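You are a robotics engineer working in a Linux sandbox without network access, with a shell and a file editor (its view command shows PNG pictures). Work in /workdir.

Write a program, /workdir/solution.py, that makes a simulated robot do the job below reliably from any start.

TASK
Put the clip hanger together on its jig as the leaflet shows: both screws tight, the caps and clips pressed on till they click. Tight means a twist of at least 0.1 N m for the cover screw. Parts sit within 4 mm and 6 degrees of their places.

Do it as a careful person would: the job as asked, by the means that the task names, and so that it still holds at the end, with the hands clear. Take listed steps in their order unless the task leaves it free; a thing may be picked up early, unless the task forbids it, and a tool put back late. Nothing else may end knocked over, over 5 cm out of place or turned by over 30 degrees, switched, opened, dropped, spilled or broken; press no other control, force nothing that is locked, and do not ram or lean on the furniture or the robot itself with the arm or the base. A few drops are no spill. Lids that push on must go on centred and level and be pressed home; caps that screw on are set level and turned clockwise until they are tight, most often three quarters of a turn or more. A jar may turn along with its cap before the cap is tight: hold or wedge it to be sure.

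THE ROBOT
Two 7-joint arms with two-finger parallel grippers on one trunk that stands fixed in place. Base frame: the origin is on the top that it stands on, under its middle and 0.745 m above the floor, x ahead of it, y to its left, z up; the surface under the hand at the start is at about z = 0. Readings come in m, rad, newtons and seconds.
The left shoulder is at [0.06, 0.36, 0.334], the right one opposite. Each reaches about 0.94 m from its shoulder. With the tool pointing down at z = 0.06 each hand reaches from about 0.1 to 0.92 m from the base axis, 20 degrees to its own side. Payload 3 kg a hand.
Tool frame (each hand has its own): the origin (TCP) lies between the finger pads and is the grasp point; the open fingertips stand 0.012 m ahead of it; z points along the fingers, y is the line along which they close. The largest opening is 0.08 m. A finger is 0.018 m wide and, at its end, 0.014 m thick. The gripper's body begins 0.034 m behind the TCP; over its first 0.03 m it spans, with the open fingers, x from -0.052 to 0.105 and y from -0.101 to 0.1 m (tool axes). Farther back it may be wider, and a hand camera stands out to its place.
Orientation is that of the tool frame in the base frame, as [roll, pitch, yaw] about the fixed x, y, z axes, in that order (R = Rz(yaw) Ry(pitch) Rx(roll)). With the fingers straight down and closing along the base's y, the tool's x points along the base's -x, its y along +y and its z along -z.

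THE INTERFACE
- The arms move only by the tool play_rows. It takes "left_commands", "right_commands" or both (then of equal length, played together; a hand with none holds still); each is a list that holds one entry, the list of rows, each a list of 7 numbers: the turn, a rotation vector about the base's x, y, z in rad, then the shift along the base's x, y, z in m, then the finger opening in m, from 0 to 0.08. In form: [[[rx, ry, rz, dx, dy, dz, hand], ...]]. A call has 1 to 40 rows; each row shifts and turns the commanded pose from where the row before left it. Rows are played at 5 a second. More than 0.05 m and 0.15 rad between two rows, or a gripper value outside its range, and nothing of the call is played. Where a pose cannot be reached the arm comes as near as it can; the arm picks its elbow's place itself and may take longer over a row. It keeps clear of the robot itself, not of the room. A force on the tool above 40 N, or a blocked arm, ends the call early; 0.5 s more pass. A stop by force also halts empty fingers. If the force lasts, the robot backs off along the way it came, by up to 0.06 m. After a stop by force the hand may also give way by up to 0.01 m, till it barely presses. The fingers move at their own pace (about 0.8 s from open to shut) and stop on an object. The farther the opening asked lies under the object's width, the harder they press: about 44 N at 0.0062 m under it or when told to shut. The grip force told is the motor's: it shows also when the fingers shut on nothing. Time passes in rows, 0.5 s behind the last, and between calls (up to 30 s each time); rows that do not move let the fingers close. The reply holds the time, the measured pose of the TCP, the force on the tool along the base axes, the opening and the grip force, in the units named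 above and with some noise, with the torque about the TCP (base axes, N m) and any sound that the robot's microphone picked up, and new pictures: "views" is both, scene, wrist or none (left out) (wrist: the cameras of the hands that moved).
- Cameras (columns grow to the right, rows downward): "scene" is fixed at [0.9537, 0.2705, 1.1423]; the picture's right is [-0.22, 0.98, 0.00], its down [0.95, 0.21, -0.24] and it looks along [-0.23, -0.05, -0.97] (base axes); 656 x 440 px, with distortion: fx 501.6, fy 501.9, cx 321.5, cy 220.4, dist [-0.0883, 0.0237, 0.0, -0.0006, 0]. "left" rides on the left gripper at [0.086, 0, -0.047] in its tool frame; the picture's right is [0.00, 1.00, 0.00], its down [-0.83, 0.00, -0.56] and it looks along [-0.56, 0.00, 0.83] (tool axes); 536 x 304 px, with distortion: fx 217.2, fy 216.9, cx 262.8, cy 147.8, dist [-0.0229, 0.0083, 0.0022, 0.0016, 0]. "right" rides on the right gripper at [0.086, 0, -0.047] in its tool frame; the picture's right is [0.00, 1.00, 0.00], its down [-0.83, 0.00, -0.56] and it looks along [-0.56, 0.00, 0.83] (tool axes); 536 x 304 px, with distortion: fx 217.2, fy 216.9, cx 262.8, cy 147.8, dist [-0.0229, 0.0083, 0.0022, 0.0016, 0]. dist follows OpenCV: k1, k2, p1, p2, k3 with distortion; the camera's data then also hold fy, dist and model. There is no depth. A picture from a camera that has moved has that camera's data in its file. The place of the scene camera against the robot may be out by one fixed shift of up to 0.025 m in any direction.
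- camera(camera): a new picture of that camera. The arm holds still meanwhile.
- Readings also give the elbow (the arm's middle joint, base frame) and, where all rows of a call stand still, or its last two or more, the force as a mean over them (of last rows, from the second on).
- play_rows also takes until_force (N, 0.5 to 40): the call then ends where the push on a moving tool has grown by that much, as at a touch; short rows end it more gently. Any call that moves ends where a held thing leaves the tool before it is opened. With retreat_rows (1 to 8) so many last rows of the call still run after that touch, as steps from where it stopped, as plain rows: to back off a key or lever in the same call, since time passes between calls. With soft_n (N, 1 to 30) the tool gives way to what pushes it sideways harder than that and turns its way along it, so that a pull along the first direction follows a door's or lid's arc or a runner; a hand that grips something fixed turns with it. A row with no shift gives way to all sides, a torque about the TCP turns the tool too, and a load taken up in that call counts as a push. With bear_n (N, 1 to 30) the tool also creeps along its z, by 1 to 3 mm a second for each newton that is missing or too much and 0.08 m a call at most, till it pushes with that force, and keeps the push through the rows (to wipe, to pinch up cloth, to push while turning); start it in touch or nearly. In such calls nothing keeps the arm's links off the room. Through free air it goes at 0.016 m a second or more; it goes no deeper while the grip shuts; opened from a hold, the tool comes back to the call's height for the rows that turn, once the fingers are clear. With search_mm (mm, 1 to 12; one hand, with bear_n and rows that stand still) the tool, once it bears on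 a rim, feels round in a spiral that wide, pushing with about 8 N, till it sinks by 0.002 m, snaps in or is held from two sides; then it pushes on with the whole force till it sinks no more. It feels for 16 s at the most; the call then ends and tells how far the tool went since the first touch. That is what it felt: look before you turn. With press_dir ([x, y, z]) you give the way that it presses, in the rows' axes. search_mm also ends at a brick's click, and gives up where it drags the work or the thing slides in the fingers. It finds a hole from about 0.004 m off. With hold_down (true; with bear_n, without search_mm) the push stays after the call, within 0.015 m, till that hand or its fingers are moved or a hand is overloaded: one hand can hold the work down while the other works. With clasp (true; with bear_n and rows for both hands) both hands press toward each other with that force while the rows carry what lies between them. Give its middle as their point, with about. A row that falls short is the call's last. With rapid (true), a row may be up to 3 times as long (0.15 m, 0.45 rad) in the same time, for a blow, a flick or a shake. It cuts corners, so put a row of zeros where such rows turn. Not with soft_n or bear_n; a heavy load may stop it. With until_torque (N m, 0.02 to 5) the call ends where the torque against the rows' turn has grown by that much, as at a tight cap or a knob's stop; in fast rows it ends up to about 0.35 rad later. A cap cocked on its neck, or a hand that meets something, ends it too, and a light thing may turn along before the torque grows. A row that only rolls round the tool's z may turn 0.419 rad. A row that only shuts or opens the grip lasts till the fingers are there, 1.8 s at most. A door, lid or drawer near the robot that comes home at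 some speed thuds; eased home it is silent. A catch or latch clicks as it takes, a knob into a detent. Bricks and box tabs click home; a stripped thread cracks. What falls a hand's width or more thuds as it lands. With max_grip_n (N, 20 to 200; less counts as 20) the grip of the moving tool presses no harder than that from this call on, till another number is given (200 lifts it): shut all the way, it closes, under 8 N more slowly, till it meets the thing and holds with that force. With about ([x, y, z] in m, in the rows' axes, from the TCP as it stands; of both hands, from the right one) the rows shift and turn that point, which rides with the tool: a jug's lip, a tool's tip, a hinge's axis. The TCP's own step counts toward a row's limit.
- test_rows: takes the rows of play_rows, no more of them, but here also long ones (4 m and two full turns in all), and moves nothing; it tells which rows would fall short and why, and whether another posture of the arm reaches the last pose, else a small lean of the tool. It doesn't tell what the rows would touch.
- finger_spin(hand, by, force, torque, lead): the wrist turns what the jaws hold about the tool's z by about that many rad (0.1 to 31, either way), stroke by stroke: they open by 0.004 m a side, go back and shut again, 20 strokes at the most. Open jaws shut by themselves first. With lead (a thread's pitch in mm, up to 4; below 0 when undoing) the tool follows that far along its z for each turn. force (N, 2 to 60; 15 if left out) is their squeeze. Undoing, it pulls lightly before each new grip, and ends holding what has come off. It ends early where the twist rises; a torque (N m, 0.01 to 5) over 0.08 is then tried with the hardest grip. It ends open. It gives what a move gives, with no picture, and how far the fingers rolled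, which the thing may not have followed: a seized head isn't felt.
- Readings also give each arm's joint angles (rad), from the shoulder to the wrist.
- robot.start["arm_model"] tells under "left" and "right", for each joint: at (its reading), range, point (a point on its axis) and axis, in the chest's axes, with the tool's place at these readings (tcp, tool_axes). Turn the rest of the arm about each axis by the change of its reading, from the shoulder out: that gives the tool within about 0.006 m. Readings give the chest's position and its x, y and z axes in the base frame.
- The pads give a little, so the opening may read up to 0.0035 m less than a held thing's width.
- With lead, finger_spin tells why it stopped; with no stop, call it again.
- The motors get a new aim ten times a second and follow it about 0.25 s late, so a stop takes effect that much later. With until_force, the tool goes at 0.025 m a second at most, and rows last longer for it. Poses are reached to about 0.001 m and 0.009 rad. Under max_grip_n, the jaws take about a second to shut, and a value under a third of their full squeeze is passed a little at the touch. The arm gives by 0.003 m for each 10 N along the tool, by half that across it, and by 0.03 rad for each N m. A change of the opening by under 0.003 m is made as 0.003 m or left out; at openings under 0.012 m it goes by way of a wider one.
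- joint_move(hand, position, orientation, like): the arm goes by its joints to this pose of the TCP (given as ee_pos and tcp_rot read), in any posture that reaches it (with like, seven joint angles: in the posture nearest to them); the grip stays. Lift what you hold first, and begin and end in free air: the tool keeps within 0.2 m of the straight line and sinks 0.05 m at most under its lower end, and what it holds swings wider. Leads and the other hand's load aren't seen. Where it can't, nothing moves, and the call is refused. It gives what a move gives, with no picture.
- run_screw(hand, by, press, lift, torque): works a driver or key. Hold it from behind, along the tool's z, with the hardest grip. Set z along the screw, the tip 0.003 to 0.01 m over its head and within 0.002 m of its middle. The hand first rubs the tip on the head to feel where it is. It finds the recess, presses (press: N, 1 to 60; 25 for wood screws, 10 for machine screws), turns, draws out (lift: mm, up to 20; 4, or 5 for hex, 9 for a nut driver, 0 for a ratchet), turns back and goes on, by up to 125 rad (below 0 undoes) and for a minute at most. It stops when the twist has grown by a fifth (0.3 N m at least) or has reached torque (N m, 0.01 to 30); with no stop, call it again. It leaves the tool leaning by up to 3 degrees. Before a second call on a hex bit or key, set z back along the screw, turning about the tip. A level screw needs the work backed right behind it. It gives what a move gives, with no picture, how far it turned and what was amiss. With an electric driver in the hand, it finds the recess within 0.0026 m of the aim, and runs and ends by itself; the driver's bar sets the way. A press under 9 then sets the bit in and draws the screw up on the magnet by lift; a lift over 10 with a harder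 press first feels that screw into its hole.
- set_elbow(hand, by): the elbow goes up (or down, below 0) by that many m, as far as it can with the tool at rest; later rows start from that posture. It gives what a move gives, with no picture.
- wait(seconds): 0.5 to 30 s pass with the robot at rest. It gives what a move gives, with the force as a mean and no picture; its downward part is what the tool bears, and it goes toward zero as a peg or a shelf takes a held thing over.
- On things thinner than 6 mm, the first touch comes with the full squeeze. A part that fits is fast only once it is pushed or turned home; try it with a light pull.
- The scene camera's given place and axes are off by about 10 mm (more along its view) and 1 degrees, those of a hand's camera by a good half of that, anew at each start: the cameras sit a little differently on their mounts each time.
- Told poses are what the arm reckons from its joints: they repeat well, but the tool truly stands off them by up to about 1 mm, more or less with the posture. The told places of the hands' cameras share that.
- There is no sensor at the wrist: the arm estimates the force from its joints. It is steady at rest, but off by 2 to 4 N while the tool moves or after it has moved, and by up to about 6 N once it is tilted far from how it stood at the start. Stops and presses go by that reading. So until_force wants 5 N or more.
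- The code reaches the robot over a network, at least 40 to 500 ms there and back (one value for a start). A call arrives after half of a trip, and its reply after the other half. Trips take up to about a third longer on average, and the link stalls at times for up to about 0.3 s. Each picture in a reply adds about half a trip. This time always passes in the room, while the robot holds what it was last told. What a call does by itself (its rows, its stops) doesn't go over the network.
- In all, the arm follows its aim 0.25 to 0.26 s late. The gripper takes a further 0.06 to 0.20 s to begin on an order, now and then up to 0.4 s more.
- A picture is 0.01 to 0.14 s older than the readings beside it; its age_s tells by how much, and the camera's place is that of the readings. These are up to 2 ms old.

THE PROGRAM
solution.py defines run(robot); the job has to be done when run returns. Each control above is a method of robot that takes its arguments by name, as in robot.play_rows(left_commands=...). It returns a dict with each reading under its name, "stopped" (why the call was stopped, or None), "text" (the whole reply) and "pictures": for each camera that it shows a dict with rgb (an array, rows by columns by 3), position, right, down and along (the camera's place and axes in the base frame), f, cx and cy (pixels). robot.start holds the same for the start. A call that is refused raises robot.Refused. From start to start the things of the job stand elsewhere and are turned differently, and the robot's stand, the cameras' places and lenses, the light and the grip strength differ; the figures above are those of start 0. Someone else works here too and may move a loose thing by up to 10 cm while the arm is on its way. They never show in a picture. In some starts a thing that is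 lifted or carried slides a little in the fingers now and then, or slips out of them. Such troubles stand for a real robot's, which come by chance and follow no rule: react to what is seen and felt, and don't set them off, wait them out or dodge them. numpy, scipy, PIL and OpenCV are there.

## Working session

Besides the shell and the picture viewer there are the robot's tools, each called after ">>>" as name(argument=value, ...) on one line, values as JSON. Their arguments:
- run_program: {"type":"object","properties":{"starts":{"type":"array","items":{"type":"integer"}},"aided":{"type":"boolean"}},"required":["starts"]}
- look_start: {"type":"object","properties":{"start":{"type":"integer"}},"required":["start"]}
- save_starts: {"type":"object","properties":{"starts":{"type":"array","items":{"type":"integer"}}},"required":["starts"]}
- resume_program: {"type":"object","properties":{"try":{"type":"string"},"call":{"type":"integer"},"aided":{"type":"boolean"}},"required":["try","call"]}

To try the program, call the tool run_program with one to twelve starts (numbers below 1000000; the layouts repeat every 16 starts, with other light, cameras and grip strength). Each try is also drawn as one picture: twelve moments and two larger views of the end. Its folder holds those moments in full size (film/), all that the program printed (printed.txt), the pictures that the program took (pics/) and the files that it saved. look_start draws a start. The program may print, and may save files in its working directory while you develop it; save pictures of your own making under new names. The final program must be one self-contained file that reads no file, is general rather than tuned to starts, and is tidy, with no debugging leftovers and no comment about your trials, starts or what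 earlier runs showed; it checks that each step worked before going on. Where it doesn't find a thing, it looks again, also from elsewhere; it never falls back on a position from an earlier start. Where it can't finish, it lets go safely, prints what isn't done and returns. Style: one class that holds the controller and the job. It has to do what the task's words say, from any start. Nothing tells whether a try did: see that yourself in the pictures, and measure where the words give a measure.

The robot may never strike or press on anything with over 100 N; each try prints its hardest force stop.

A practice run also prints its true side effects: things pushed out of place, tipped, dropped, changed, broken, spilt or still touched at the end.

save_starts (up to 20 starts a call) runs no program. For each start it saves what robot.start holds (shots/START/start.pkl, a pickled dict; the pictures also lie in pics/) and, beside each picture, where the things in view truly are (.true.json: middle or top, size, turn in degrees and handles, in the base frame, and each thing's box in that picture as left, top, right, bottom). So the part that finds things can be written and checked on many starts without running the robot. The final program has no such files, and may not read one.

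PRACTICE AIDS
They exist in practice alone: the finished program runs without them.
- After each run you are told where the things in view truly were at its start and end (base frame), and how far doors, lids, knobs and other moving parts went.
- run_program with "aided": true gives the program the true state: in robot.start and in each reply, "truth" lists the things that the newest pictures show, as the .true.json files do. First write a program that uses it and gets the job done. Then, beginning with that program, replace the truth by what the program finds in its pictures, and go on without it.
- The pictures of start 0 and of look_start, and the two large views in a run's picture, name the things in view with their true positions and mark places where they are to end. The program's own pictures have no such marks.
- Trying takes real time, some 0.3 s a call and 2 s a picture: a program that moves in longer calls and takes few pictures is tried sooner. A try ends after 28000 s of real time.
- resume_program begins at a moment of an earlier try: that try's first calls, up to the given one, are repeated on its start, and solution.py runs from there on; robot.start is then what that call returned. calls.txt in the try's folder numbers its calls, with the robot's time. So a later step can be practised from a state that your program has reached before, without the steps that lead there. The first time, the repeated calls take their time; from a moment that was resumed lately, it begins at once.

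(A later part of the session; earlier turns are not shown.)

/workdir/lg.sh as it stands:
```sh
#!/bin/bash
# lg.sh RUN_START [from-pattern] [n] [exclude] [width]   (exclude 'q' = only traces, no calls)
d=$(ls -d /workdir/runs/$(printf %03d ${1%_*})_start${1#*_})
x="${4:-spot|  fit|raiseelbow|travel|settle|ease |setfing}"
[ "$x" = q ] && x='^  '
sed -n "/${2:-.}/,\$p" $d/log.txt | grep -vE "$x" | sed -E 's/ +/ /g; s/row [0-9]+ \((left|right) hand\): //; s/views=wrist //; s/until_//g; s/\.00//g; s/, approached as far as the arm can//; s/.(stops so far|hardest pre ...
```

```bash
cd /workdir && X="spot|  fit|raiseelbow|travel|settle|ease|seek|inspect |letgo|setfing|liftoff|straddle|unwind|^lower|^feel"; ./lg.sh 36_228 "^take screw" 26 "$X" 220; echo; awk '/STEP screw2/,0' runs/036_start232/log.txt | awk '/^take screw/,0' | grep -vE "$X" | sed -E 's/ +/ /g' | cut -c1-220 | head -22
```

```text
take screw [(665.7 195.0 31.2 y89.9 t0.0) (665.7 195.0 31.2 y119.9 t0.0) (665.7 195.0 31.2 y149.9 t0.0) (665.7 195.0 31.2 y179.9 t0.0) (665.7 195.0 31.2 y-150.1 t0.0) (665.7 195.0 31.2 y-120.1 t0.0)] -> [left (665.7 195.
 #349 837s aimat l (662.1 203.5 79.6 y-60.5 t29.1) w9.5 F [-1. 2. -0.] q0.2/558 
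aim_at left (665.7 195.0 31.2 y-60.1 t0.0) -> (661.8 201.7 49.6 y-60.2 t29.0) 
 #350 838s insert l (662.5 203.3 61.0 y-60.3 t29.0) w9.5 F [ 0. 1. -2.] q0.2/546 
 #351 839s aimat l (662.1 203.2 60.7 y-60.5 t29.1) w9.5 F [ 0. 1. -2.] q0.2/547 
aim_at left (665.7 195.0 31.2 y-60.1 t0.0) -> (661.6 202.5 49.6 y-60.1 t29.0) 
 #354 847s lower l f=7 (662.0 201.8 50.1 y-60.2 t29.1) w9.5 F [ 0. 3. -1.] q0.2/538 TOUCH 
insert left (665.7 195.0 31.2 y-60.1 t0.0) 4.50 -> True 
 #362 863s lower l f=6 (665.2 195.7 47.5 y-15.3 t0.4) w21.7 F [-2. 0. 2.] q-0.3/526 TOUCH 
touch left [665.71 195 35] 22 -> 0.50 
 #369 874s lower l f=6 (666.6 195.1 57.6 y-15.2 t0.1) w0.0 F [-1. -1. 2.] q-0.3/532 TOUCH 
touch left [665.71 195 35] 0 -> 10.60 
 #374 934s rundown l finger_spin by=19 force=20 torque=0.08 lead=1 (664.5 195.0 51.5 y-56.5 t1.0) w0.0 F [-0. 0. 2.] q0.1/532 the grip shut on nothing {'fingers rolled': 13.265, 'strokes': 5}
 #381 947s lower l f=6 (666.7 194.4 47.1 y-15.7 t0.3) w0.0 F [ 1. -1. 5.] q-0.0/530 
touch left [665.71 195 35] 0 -> 0.10 
 #382 949s rundown l (666.4 194.6 56.9 y-15.7 t0.4) w0.0 F [1. 0. 2.] q-0.0/534 
run_down left screw(658.5 195.0 37.2 y0.0 t74.0) (665.7 195.0 31.2 y-60.1 t0.0) -> False 
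measure screw(658.5 195.0 37.2 y0.0 t74.0) (658.5 195.0 37.2 y0.0 t74.0) [v80 v81] -> [0.44 (671.3 186.0 14.2 y141.0 t74.0)] err [ 67.7 -10.5 0.3] yaw 0.0 tilt 74
 #390 967s findagain l (661.1 195.5 237.9 y-15.2 t19.6) w80.2 F [-1. 0. 0.] q0.0/564 
 #393 972s findagain l (662.6 190.9 237.6 y54.7 t19.8) w80.2 F [-0. 1. 2.] q-0.1/590 
 #395 977s survey l (770.4 309.2 185.2 y0.1 t9.6) w80.2 F [2. 1. 1.] q-0.0/502 
 #397 981s survey l (592.8 310.1 188.0 y0.1 t19.7) w80.2 F [ 2. -1. 3.] q-0.0/605 
 #399 985s survey l (382.9 309.8 188.1 y0.1 t19.7) w80.2 F [1. 0. 2.] q-0.0/660 
 #402 991s survey l (383.1 600.1 188.5 y0.2 t19.7) w80.2 F [ 1. -1. 1.] q-0.4/652 
 #405 997s survey l (592.5 600.2 188.6 y0.2 t19.7) w80.2 F [1. 0. 2.] q-0.3/581 
 #407 1001s survey l (770.0 600.0 185.2 y0.3 t9.9) w80.2 F [-0. 0. -0.] q-0.2/446 

take screw [(664.6 146.6 31.2 y89.8 t0.0) (664.6 146.6 31.2 y119.8 t0.0) (664.6 146.6 31.2 y149.8 t0.0) (664.6 146.6 31.2 y179.8 t0.0) (664.6 146.6 31.2 y-150.2 t0.0) (664.6 146.6 31.2 y-120.2 t0.0)] -> [left (664.6 146.
 #431 1039s aimat l views=wrist (661.4 153.5 79.5 y-60.1 t28.8) w9.5 F [-2. 1. -0.] q0.2/551 
aim_at left (664.6 146.6 31.2 y-60.2 t0.0) -> (659.9 152.3 50.2 y-60.0 t29.0) 
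 #432 1040s insert l (660.0 152.7 60.6 y-60.1 t28.8) w9.5 F [ 0. 0. -2.] q0.2/540 
 #433 1041s aimat l views=wrist (659.7 152.7 60.4 y-60.1 t28.8) w9.5 F [ 0. 0. -2.] q0.2/540 
aim_at left (664.6 146.6 31.2 y-60.2 t0.0) -> (660.1 152.2 50.2 y-60.2 t29.0) 
 #436 1048s lower l until_f=7.00 (660.3 151.9 49.8 y-60.0 t28.9) w9.5 F [-0. 0. 1.] q0.3/533 row 10 (left hand): TOUCH 
insert left (664.6 146.6 31.2 y-60.2 t0.0) 4.50 -> True 
 #444 1063s lower l until_f=6 (665.0 147.2 47.6 y-19.5 t0.6) w21.4 F [-0. -0. 0.] q-0.3/517 row 14 (left hand): TOUCH 
touch left [664.59 146.65 35.00] 22 -> 0.60 
 #451 1074s lower l until_f=6 (664.6 145.9 47.7 y-19.6 t0.4) w0.0 F [-0. 0. -0.] q-0.2/517 row 13 (left hand): TOUCH 
touch left [664.59 146.65 35.00] 0 -> 0.70 
 #453 1076s rundown l (664.2 145.7 59.5 y-19.6 t0.4) w0.0 F [-0. -1. -1.] q-0.3/526 
run_down left screw(657.4 146.6 37.2 y0.0 t74.0) (664.6 146.6 31.2 y-60.2 t0.0) -> False 
measure screw(657.4 146.6 37.2 y0.0 t74.0) (657.4 146.6 37.2 y0.0 t74.0) [v86 v87] -> [0.44 (667.5 135.6 14.2 y123.0 t74.0)] 
 #461 1093s findagain l views=wrist (659.9 148.6 237.4 y-19.9 t19.9) w79.9 F [-0. -2. -1.] q-0.3/550 
 #466 1100s findagain l views=wrist (661.0 144.3 236.9 y50.2 t20.0) w79.9 F [ 0. 0. -1.] q-0.4/579 
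 #470 1106s survey l views=wrist (769.6 311.5 184.8 y-0.2 t10.0) w79.9 F [-0. -1. 1.] q-0.1/502 
 #472 1110s survey l views=wrist (591.8 311.3 187.7 y-0.1 t19.9) w79.9 F [ 0. -0. -1.] q-0.1/605 
 #474 1114s survey l views=wrist (382.1 311.2 187.8 y-0.1 t19.9) w79.9 F [ 2. -1. -2.] q-0.0/661 
 #477 1119s survey l views=wrist (382.1 602.4 188.2 y-0.1 t19.9) w79.9 F [ 1. -1. -1.] q-0.4/652 
 #480 1124s survey l views=wrist (592.1 599.0 188.3 y-0.1 t19.9) w79.9 F [ 2. -1. 1.] q-0.3/581 
```

```bash
cd /workdir; wc -l src/*; cat build.py; cat x_dev.py
```

```text
  131 src/a_geometry.py
  164 src/b_models.py
   45 src/c_camera.py
  406 src/d_vision.py
  166 src/e_robot.py
  112 src/f_plan.py
  146 src/g_survey.py
  212 src/h_pick.py
  210 src/i_fit.py
   74 src/j_job.py
 1666 total
import sys,glob,pickle,zlib,base64
src=''.join(open(f).read() for f in sorted(glob.glob('/workdir/src/*.py')))
open('/workdir/sol.py','w').write(src)
args=sys.argv[1:]; state='None'
if '-r' in args:
    i=args.index('-r'); a,b=args[i+1].split('_'); d=glob.glob(f'/workdir/runs/{int(a):03d}_start{b}')[0]; raw=open(f'{d}/state_{args[i+2]}.pkl','rb').read()
    print('resume',d.split('/')[-1],'call',pickle.loads(raw)[0]); state=repr(base64.b64encode(zlib.compress(raw)).decode()); args=args[:i]
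if args:
    src+='\n\n_STATE='+state+'\n'+open('/workdir/harness.py').read()+'\n\n'+''.join(open(f).read()+'\n' for f in args)
open('/workdir/solution.py','w').write(src)
compile(src,'solution.py','exec')
import time as _time
def has(a,k,n=1): return sum(t.kind==k and t.fitted for t in a.things)>=n
for _x in('touch','run_down','snap_on','survey','ferry','tighten'): trace(_x)
_fp=Assembler.fit_part; _ts=Assembler.tighten_screws; _pr=Assembler.prepare; _times=[]
def _done(self,name):
    self.done=getattr(self,'done',[])+[name]; save(self,name); _times.append('%s %d/%d'%(name,_calls[0],self.reply['time_s']))
def _fit_part(self,kind,side,depth):
    name=kind.replace(' ','')+{0:'',1:'1',-1:'2'}[side*(' ' not in kind)]
    if name not in self.done: L('STEP',name); _fp(self,kind,side,depth); _done(self,name)
def _tighten(self):
    if 'tight' not in self.done: L('STEP tight'); _ts(self); _done(self,'tight')
def _prepare(self):
    if 'prep' not in getattr(self,'done',[]): _pr(self); _done(self,'prep')
Assembler.fit_part=_fit_part; Assembler.tighten_screws=_tighten; Assembler.prepare=_prepare
def _guard(name):
    f=getattr(Assembler,name)
    def w(self,*x,**k):
        if _calls[0]>LIMIT and not getattr(self,'over',0): self.over=1; raise RuntimeError('call limit')
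        return f(self,*x,**k)
    setattr(Assembler,name,w)
LIMIT=1100; _guard('inspect'); _guard('survey')
def run(robot):
    a=restore(robot) if _STATE else Assembler(robot); t0=_time.time()
    try: a.assemble()
    except Exception as e: L(_tb.format_exc()); print(_tb.format_exc()[-400:])
    L('END',' '.join(_times)); print(_times[-1:],_calls[0],'calls %.0fs real'%(_time.time()-t0))
```

```bash
cd /workdir; cat src/a_geometry.py src/b_models.py src/c_camera.py
```

```text
"""Puts the clip hanger together on its jig.

Lengths are in mm, angles in degrees and poses are 4 x 4 matrices in the base frame. The jig's frame has its
origin on the table under the middle of the yoke's nest, x along the yoke and y toward the hook.
"""
from types import SimpleNamespace

import cv2
import numpy as np
from scipy import ndimage
from scipy.optimize import least_squares
from scipy.spatial import cKDTree
from scipy.spatial.transform import Rotation

inv = np.linalg.inv
norm = np.linalg.norm


# ---------------------------------------------------------------- geometry

def shift(x=0.0, y=0.0, z=0.0):
    matrix = np.eye(4)
    matrix[:3, 3] = x, y, z
    return matrix


def spin(x=0.0, y=0.0, z=0.0):
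    """The turn by a rotation vector."""
    matrix = np.eye(4)
    matrix[:3, :3] = cv2.Rodrigues(np.radians([x, y, z], dtype=float))[0]
    return matrix


def frame(x=0.0, y=0.0, z=0.0, yaw=0.0):
    return shift(x, y, z) @ spin(z=yaw)


def turn_of(pose):
    return Rotation.from_matrix(pose[:3, :3]).as_rotvec(degrees=True)


def yaw_of(pose):
    return np.degrees(np.arctan2(pose[1, 0] - pose[0, 1], pose[0, 0] + pose[1, 1]))


def tilt_of(pose):
    return np.degrees(np.arccos(np.clip(pose[2, 2], -1, 1)))


def level(pose):
    return frame(*pose[:3, 3], yaw_of(pose))


def wrap(angle):
    return (angle + 180) % 360 - 180


def apply(pose, points):
    return np.asarray(points, float) @ pose[:3, :3].T + pose[:3, 3]


def unit(vectors):
    return vectors / np.maximum(norm(vectors, axis=-1, keepdims=True), 1e-9)


def nudge(pose, step):
    """The pose shifted by step[:3] and turned about its origin by step[3:], both along the base's axes."""
    moved = spin(*step[3:6]) @ pose
    moved[:3, 3] = pose[:3, 3] + step[:3]
    return moved


def gap(start, end):
    """The step by which nudge takes start to end."""
    return np.r_[end[:3, 3] - start[:3, 3], turn_of(end @ inv(start))]


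def drift(points, pose, other):
    """How far sideways the points of a thing lie apart in two of its poses, at the most."""
    return norm((apply(pose, points) - apply(other, points))[:, :2], axis=1).max()


def best_of(trials):
    """Of tuples that begin with a score, the one with the highest."""
    return max(trials, key=lambda trial: trial[0])


def box(x, y, length, width):
    return [(x + sx * length / 2, y + sy * width / 2) for sx, sy in ((-1, -1), (1, -1), (1, 1), (-1, 1))]


def arc(x, y, radius, angles):
    return [(x + radius * np.cos(a), y + radius * np.sin(a)) for a in np.radians(angles)]


def disc(x, y, diameter):
    return arc(x, y, diameter / 2, np.arange(0, 360, 20))


def mirrored(outline):
    return [(-x, y) for x, y in outline[::-1]]


def strip(a, b, width):
    """The outline of a straight piece from a to b."""
    a, b = np.array(a, float), np.array(b, float)
    side = unit(b - a)[::-1] * [width / 2, -width / 2]
    return [a + side, b + side, b - side, a - side]


def rim(outline, z, step=4.0, trim=3.0):
    """Edge samples (point, outward normal, tangent) along a counter-clockwise outline, clear of its corners."""
    corners = np.array(outline, float)
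    samples = []
    for a, b in zip(corners, np.roll(corners, -1, axis=0)):
        length, along = norm(b - a), unit(b - a)
        count = max(1, round((length - 2 * trim) / step))
        for s in length / 2 + (np.arange(count) - (count - 1) / 2) * (length - 2 * trim) / count:
            samples.append([*(a + s * along), z, along[1], -along[0], 0, *along, 0])
    return np.array(samples)


def bore(x, y, diameter, z, count=14):
    """Edge samples round a hole; their normals point into it."""
    return np.array([[x + c * diameter / 2, y + s * diameter / 2, z, -c, -s, 0, -s, c, 0]
                     for c, s in arc(0, 0, 1, np.arange(count) * 360 / count)])


def carried(pose, edges):
    """Edge samples as they lie in the frame in which their thing has this pose."""
    return np.c_[apply(pose, edges[:, :3]), edges[:, 3:6] @ pose[:3, :3].T, edges[:, 6:] @ pose[:3, :3].T]


# ---------------------------------------------------------------- the robot and the work

HANDS = ("left", "right")
DOWN = np.diag([-1.0, 1.0, -1.0, 1.0])
LENS = np.array([-86.0, 0.0, 47.0])
SIGHT = np.array([0.5624, 0.0, -0.8269])
TIP = 12.0
WIDE = 80.0
STIFFNESS = 2.4
JOINT_MARGINS = [0.15] * 6 + [0.03]
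PARKS = {"left": frame(430, 620, 320), "right": frame(430, -480, 320)}
CORNER = np.array([-200.0, -900.0])
BODY = np.array([(x, y, z) for x in (-30, -10, 10, 30) for y in range(-102, 103, 12) for z in (34, 95)]
                + [(x, y, z) for x in (43, 55) for y in (-15, 0, 15) for z in (43, 83)]
                + [(x, y, z) for x in (-112, -101, -90, -78) for y in (-17, -6, 6, 17) for z in (50, 85)]
                + [(x, 0, 70) for x in (-66, -54, -42)]
                + [(x, y, z) for x, y in disc(0, 0, 110) for z in (100, 160)], float)
BALL = np.array([(x, y, z) for z in (0, -0.5, -0.8, -0.97) for x, y in disc(0, 0, 2 * np.sqrt(1 - z * z))])


def model(solids, edges=None, grips=(), colours=(), face=(), levels=(0, 0), turn=360, rods=()):
    """A thing's shape in its own frame.

    solids: convex prisms (outline, bottom, top); edges: what the cameras measure; grips: how it can be held;
    face: the outlines that have its colours from above, between the two levels; turn: its symmetry;
    rods: its round brass pieces (one end, the other end, radius).
    """
    skin = [(*point, z) for outline, low, high in solids for z in (low, high)
            for a, b in zip(outline, np.roll(outline, -1, axis=0))
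            for point in np.linspace(a, b, int(norm(b - a) / 10) + 1, endpoint=False)]
    low, high = np.min(skin, axis=0), np.max(skin, axis=0)
    prisms = [np.array([(x, y, z) for x, y in outline for z in (low, high)], float) for outline, low, high in solids]
    return SimpleNamespace(prisms=prisms, edges=edges, grips=grips, colours=colours, face=face, levels=levels, turn=turn,
                           rods=rods, skin=np.array(skin), middle=(low + high) / 2, size=norm(high - low))


def grip(x, y, z, yaws, width, slack, cost=0.0):
    """Grips at one place, with the fingertips down at z or up to slack higher; those at no cost suit assembly."""
    return [SimpleNamespace(pose=frame(x, y, z, yaw), width=width, slack=slack, cost=cost, play=2,
                            leans=(0, -10, 10, -20, 20, -30, 30)) for yaw in yaws]


def screw_model():
    """A lying screw is moved in any grip; to stand it up, the leaning fingers take its head by their tips."""
    grips = grip(3, 0, 0.5, [0, 180], 11, 2, 1) + grip(1, 0, 0.5, [30, -30, 150, -150], 14, 2, 2)
    grips += grip(0, 0, 0.5, [90, -90], 17, 2, 2) + grip(0, 0, 0.5, [60, -60, 120, -120], 17, 2, 2.5)
    for each in grips:
        each.pose, each.play = inv(LYING) @ each.pose, 8
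    upright, = grip(0, 0, 13, [0], 11, 0)
    upright.pose, upright.leans = upright.pose @ spin(y=-29) @ shift(-4, 0, -2.3), (0,)
    return model([(disc(0, 0, 4.4), 0, 2), (disc(0, 0, 5.6), 2, 11), (disc(0, 0, 11), 11, 15)], None, grips + [upright],
                 turn=1)


def arm_model(side):
    def sided(outline):
        return outline if side > 0 else mirrored(outline)

    root = sided([(9, -18), (55, -20), (60, 16), (9, 18)])
    limb = sided([(55, -20), (165, -75), (182, -72), (184, -54), (60, 16)])
    outline = sided([(9, -18), (55, -20), (165, -75), (182, -72), (184, -54), (60, 16), (9, 18)])
    outward = 90 + 90 * side
    return model([(root, 0, 14), (limb, 0, 14), (disc(side * STUD[0], STUD[1], 6), 14, 33)],
                 np.vstack([rim(outline, 14, trim=5), bore(side * 24, 0, 11.5, 14, 20), bore(side * 46, 0, 5.7, 14)]),
                 grip(side * 35, -1, 4, [outward], 36, 3) + grip(side * 35, -1, 4, [outward + 180], 36, 3, 2)
                 + [each for x, y, width, cost in ((85, -17, 33, 1), (115, -32, 31, 1), (150, -51, 29, 2))
                    for each in grip(side * x, y, 3, [-side * 28, 180 - side * 28], width, 6.5, cost)]
                 + grip(side * STUD[0], STUD[1], 16, ROUND, 6, 2, 5), ["wood", "brass"], [root, limb], (1, 13))


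def hook_model():
    block = box(0, 0, 16.1, 32.4)
    path = [(0, 19), (0, 44), (4, 51.9)] + arc(0, 77.8, 23.8, np.linspace(-50, 205, 14))
    wire = [strip(a, b, 3.6) for a, b in zip(path, path[1:])]
    return model([(block, 0, 14)] + [(piece, 5.8, 9.4) for piece in wire],
                 np.vstack([rim(block, 14, 2.5, 2.5), bore(0, 0, 6.3, 14)]),
                 grip(0, 16, 3, [-90], 16, 4) + grip(0, 5, 3, [-90, 90], 16, 7, 1) + grip(0, 32, 2, [-90, 90], 3.6, 3, 4),
                 ["brass", "wire"], [block] + wire, (6, 7), rods=[((*a, 7.6), (*b, 7.6), 1.8) for a, b in zip(path, path[1:])])


def bar_model():
    """A grip suits the bar's assembly if it leaves a ridge in sight of the hand's camera."""
    grips = grip(0, -28, 2, [0, 180], 14, 3)
    for x, yaw, cost in ((-25, 0, 0.5), (25, 180, 0.5), (-50, 0, 0.9), (50, 180, 0.9)):
        grips += grip(x, -28, 2, [yaw], 14, 3, cost) + grip(x, -28, 2, [yaw + 180], 14, 3, cost + 0.5)
    half = [(137, -35), (177, -7), (177, 10), (160, 10), (130, -21)]
    pieces = [box(0, -28, 270, 14), half, mirrored(half)]
    return model([(piece, 0, 12) for piece in pieces] + [(box(x, -28, 4, 13), 12, 15) for x in RIDGES],
                 np.vstack([rim(half + mirrored(half), 12, 6, 5)]),
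                 grips, ["brown"], pieces, (1, 11),
                 rods=[((x, -34, 13.2), (x, -22, 13.2), 2.1) for x in RIDGES])


LYING_AXIS = 4.3
LYING = shift(z=LYING_AXIS) @ spin(y=74) @ shift(z=-7.5)
ROUND = range(0, 360, 30)
STUD = 166.0, -59.8
RIDGES = -100, -70, 70, 100
PLATE_TOP = 12.0
PLATE = box(0, -11, 390, 200)
BLOCKS = ([(box(x, y, 24, 6), PLATE_TOP, 16.4) for x in (-35, 35) for y in (-22, 22)]
          + [(box(x, 0, 6, 24), PLATE_TOP, 16.4) for x in (-60, 60)]
          + [(box(x, -55, 40, 40), PLATE_TOP, 16.2) for x in (-160, 160)] + [(box(0, 78, 64, 8), PLATE_TOP, 21.8)])
GUIDES = [(side * x, y) for side in (-1, 1) for x, y in ((5.5, 38), (131, -21), (115, -57))]
BOLTS = [(side * 183, y) for side in (-1, 1) for y in (77, 30)]
FITTINGS = (BLOCKS + [(disc(x, y, 7), PLATE_TOP, 31) for x, y in GUIDES]
            + [(disc(x, y, 14), PLATE_TOP, 14) for x, y in BOLTS])
BOARD_BLOCKS = [(box(-35, 103.5, 60, 8), 8, 18), (box(-35, -83, 20, 84), 8, 17),
                (box(40, 47, 38, 10), 8, 18), (box(40, 117, 38, 10), 8, 18)]
FLAT = box(0, 0, 110, 34)
MODELS = {
    "jig": model([(PLATE, 0, PLATE_TOP)] + FITTINGS, np.vstack([rim(outline, z, trim=2.0) for outline, _, z in BLOCKS]),
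                 (), ["wood"], [outline for outline, _, _ in BLOCKS], (14, 16)),
    "blocks": model(FITTINGS),
    "plate": model([(PLATE, 0, PLATE_TOP)], None, (), ["green"], [PLATE], (8, PLATE_TOP), 180),
    "board": model([(box(0, 0, 140, 295), 0, 8)] + BOARD_BLOCKS, 
                   np.vstack([rim(outline, z) for outline, _, z in BOARD_BLOCKS[:2]]), (), ["wood", "brass"],
                   [box(0, 0, 140, 295)], (2, 8), 180),
    "leaflet": model([(box(0, y, 430, 9), 0, min(272, 20 + 1.73 * y)) for y in range(-4, 165, 8)]
                     + [(box(0, 180, 430, 40), 0, 10)]),
    "screwdriver": model([(disc(0, 0, 95), 0, 40), (disc(0, 0, 60), 0, 108)], None, (), ["red"],
                         [disc(0, 0, 34)], (75, 95), 1),
    "base": model([(disc(0, 0, 190), 0, 700)]),
    "yoke": model([(FLAT, 0, 4), (disc(0, 0, 5.5), 4, 15.5)] + [(disc(x, 0, 10), 4, 18) for x in (-24, 24)]
                  + [(disc(x, 0, 4.5), 4, 23) for x in (-46, 46)],
                  np.vstack([rim(FLAT, 4, trim=4)] + [bore(x, 0, 5.1, 18) for x in (-24, 24)]),
                  grip(0, 0, 0.5, [0, 180], 34, 1.2)
                  + [each for x in (-24, 24) for each in grip(x, 0, 6, [-30, 0, 30, 150, 180, 210], 10, 4, 1)],
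                  ["brass"], [FLAT], (1, 4), 180),
    "hook": hook_model(),
    "right arm": arm_model(1),
    "left arm": arm_model(-1),
    "cover": model([(FLAT, 0, 5)],
                   np.vstack([rim(FLAT, 5, trim=4)] + [bore(side * x, 0, diameter, 5) for side in (-1, 1)
                                                       for x, diameter in ((24, 6.6), (46, 5.8))]),
                   grip(0, 0, 0.5, [0, 180], 34, 1.5)
                   + [each for x in (-20, 20, -40, 40) for each in grip(x, 0, 0.5, [0, 180], 34, 2.5, 1 + abs(x) / 20)],
                   ["brass"], [FLAT], (1, 4), 180),
    "screw": screw_model(),
    "bar": bar_model(),
    "cap": model([(disc(0, 0, 16), 0, 13), (disc(0, 0, 12.8), 13, 15.5)],
                 bore(0, 0, 12.8, 15, 24) * [1, 1, 1, -1, -1, 1, 1, 1, 1], grip(0, 0, 5, ROUND, 16, 3),
                 ["brass"], [disc(0, 0, 16)], (3, 11), 1),
    "clip": model([(box(0, -10, 24, 61.5), 0, 14)], rim(box(0, -10, 24, 61.5), 14, 3, 2.5),
                  grip(0, -10, 5, [0, 180], 61.5, 3) + grip(0, -10, 4, [90, -90], 24, 4, 1), (),
                  [box(0, -10, 24, 61.5)], (0, 14))}

PANELS = ([(-94, 35), (30, 15), (44, 64), (-80, 84)], box(126.5, 49, 115, 58),
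          [(-197, 216), (-114, 202), (-105, 235), (-187, 248)], [(-196, 32), (-115, 18), (-106, 49), (-188, 64)],
          box(-100, 120, 200, 46), [(5, 120), (87, 106), (96, 139), (14, 152)], box(0, 204, 200, 41),
          [(106, 120), (187, 106), (197, 139), (115, 152)], [(106, 207), (188, 193), (197, 226), (115, 239)])
PARTS = ["cover", "yoke", "right arm", "left arm", "bar", "hook", "cap", "cap", "clip", "clip", "screw", "screw"]
STEPS = [("yoke", ("yoke", 0, 5)), ("hook", ("hook", 0, 12)), ("right arm", ("right arm", 1, 19)),
         ("left arm", ("left arm", -1, 19)), ("cover", ("cover", 0, 5)), ("right screw", ("screw", 1, 4.5)),
         ("left screw", ("screw", -1, 4.5)), ("tightening of the screws", None), ("bar", ("bar", 0, 19)),
         ("right cap", ("cap", 1, 5)), ("left cap", ("cap", -1, 5)), ("right clip", ("clip", 1, 10)),
         ("left clip", ("clip", -1, 10))]
SURE = {"clip": 0.66, "screw": 0.5, "hook": 0.4, "cap": 0.5}
NEAR = {"bar": 220, "left arm": 160, "right arm": 160, "screw": 100, "cap": 110, "clip": 120}
ACROSS = {"clip": 0, "bar": 90}
LEVEL = 5, 5, 0.01, 0.01, 0.01, 5
FREE = 5, 5, 5, 8, 8, 5


# ---------------------------------------------------------------- pictures

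def project(view, points):
    """Pixels of points in the base frame; points behind the camera land far outside the picture."""
    local = (points - view.pose[:3, 3]) @ view.pose[:3, :3]
    depth = np.maximum(local[..., 2], 1.0)
    flat = local[..., :2] / depth[..., None]
    inner = flat / np.maximum(norm(flat, axis=-1, keepdims=True) / 1.5, 1)
    x, y = inner[..., 0], inner[..., 1]
    k1, k2, p1, p2, k3 = view.lens
    r = x * x + y * y
    scale = r * (k1 + r * (k2 + r * k3))
    bend = x * scale + 2 * p1 * x * y + p2 * (r + 2 * x * x), y * scale + p1 * (r + 2 * y * y) + 2 * p2 * x * y
    pixels = (flat + np.stack(bend, -1)) * view.matrix.diagonal()[:2] + view.matrix[:2, 2]
    return np.where(local[..., 2:] > 1.0, pixels, -1e4)


def shadow(view, prism):
    """The outline in the picture of that part of a convex body which lies in front of the camera."""
    depth = (prism - view.pose[:3, 3]) @ view.pose[:3, 2] - 5
    front, back = np.flatnonzero(depth > 0), np.flatnonzero(depth <= 0)
    cuts = [prism[a] + (prism[b] - prism[a]) * depth[a] / (depth[a] - depth[b]) for a in front for b in back]
    if not len(front):
        return np.full((1, 1, 2), -999, np.int32)
    return cv2.convexHull(project(view, np.vstack([prism[front]] + cuts)).round().astype(np.int32))


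def ground(view, pixels, z):
    """Where the rays through pixels meet the level plane at height z."""
    flat = cv2.undistortPoints(np.asarray(pixels, float).reshape(-1, 1, 2), view.matrix, view.lens)[:, 0]
    rays = np.c_[flat, np.ones(len(flat))] @ view.pose[:3, :3].T
    return view.pose[:3, 3] + rays * ((z - view.pose[2, 3]) / np.minimum(rays[:, 2:], -1e-3))


def sample(image, pixels, smooth=cv2.INTER_LINEAR):
    """The image's values at an array of pixels of any shape; zero outside the image."""
    pixels = np.asarray(pixels, np.float32)
    values = cv2.remap(image, pixels.reshape(-1, pixels.shape[-2], 2), None, smooth)
    return values.reshape(pixels.shape[:-1] + image.shape[2:])


def ramp(values, low, high):
    return np.clip((values - low) / (high - low), 0, 1)
```

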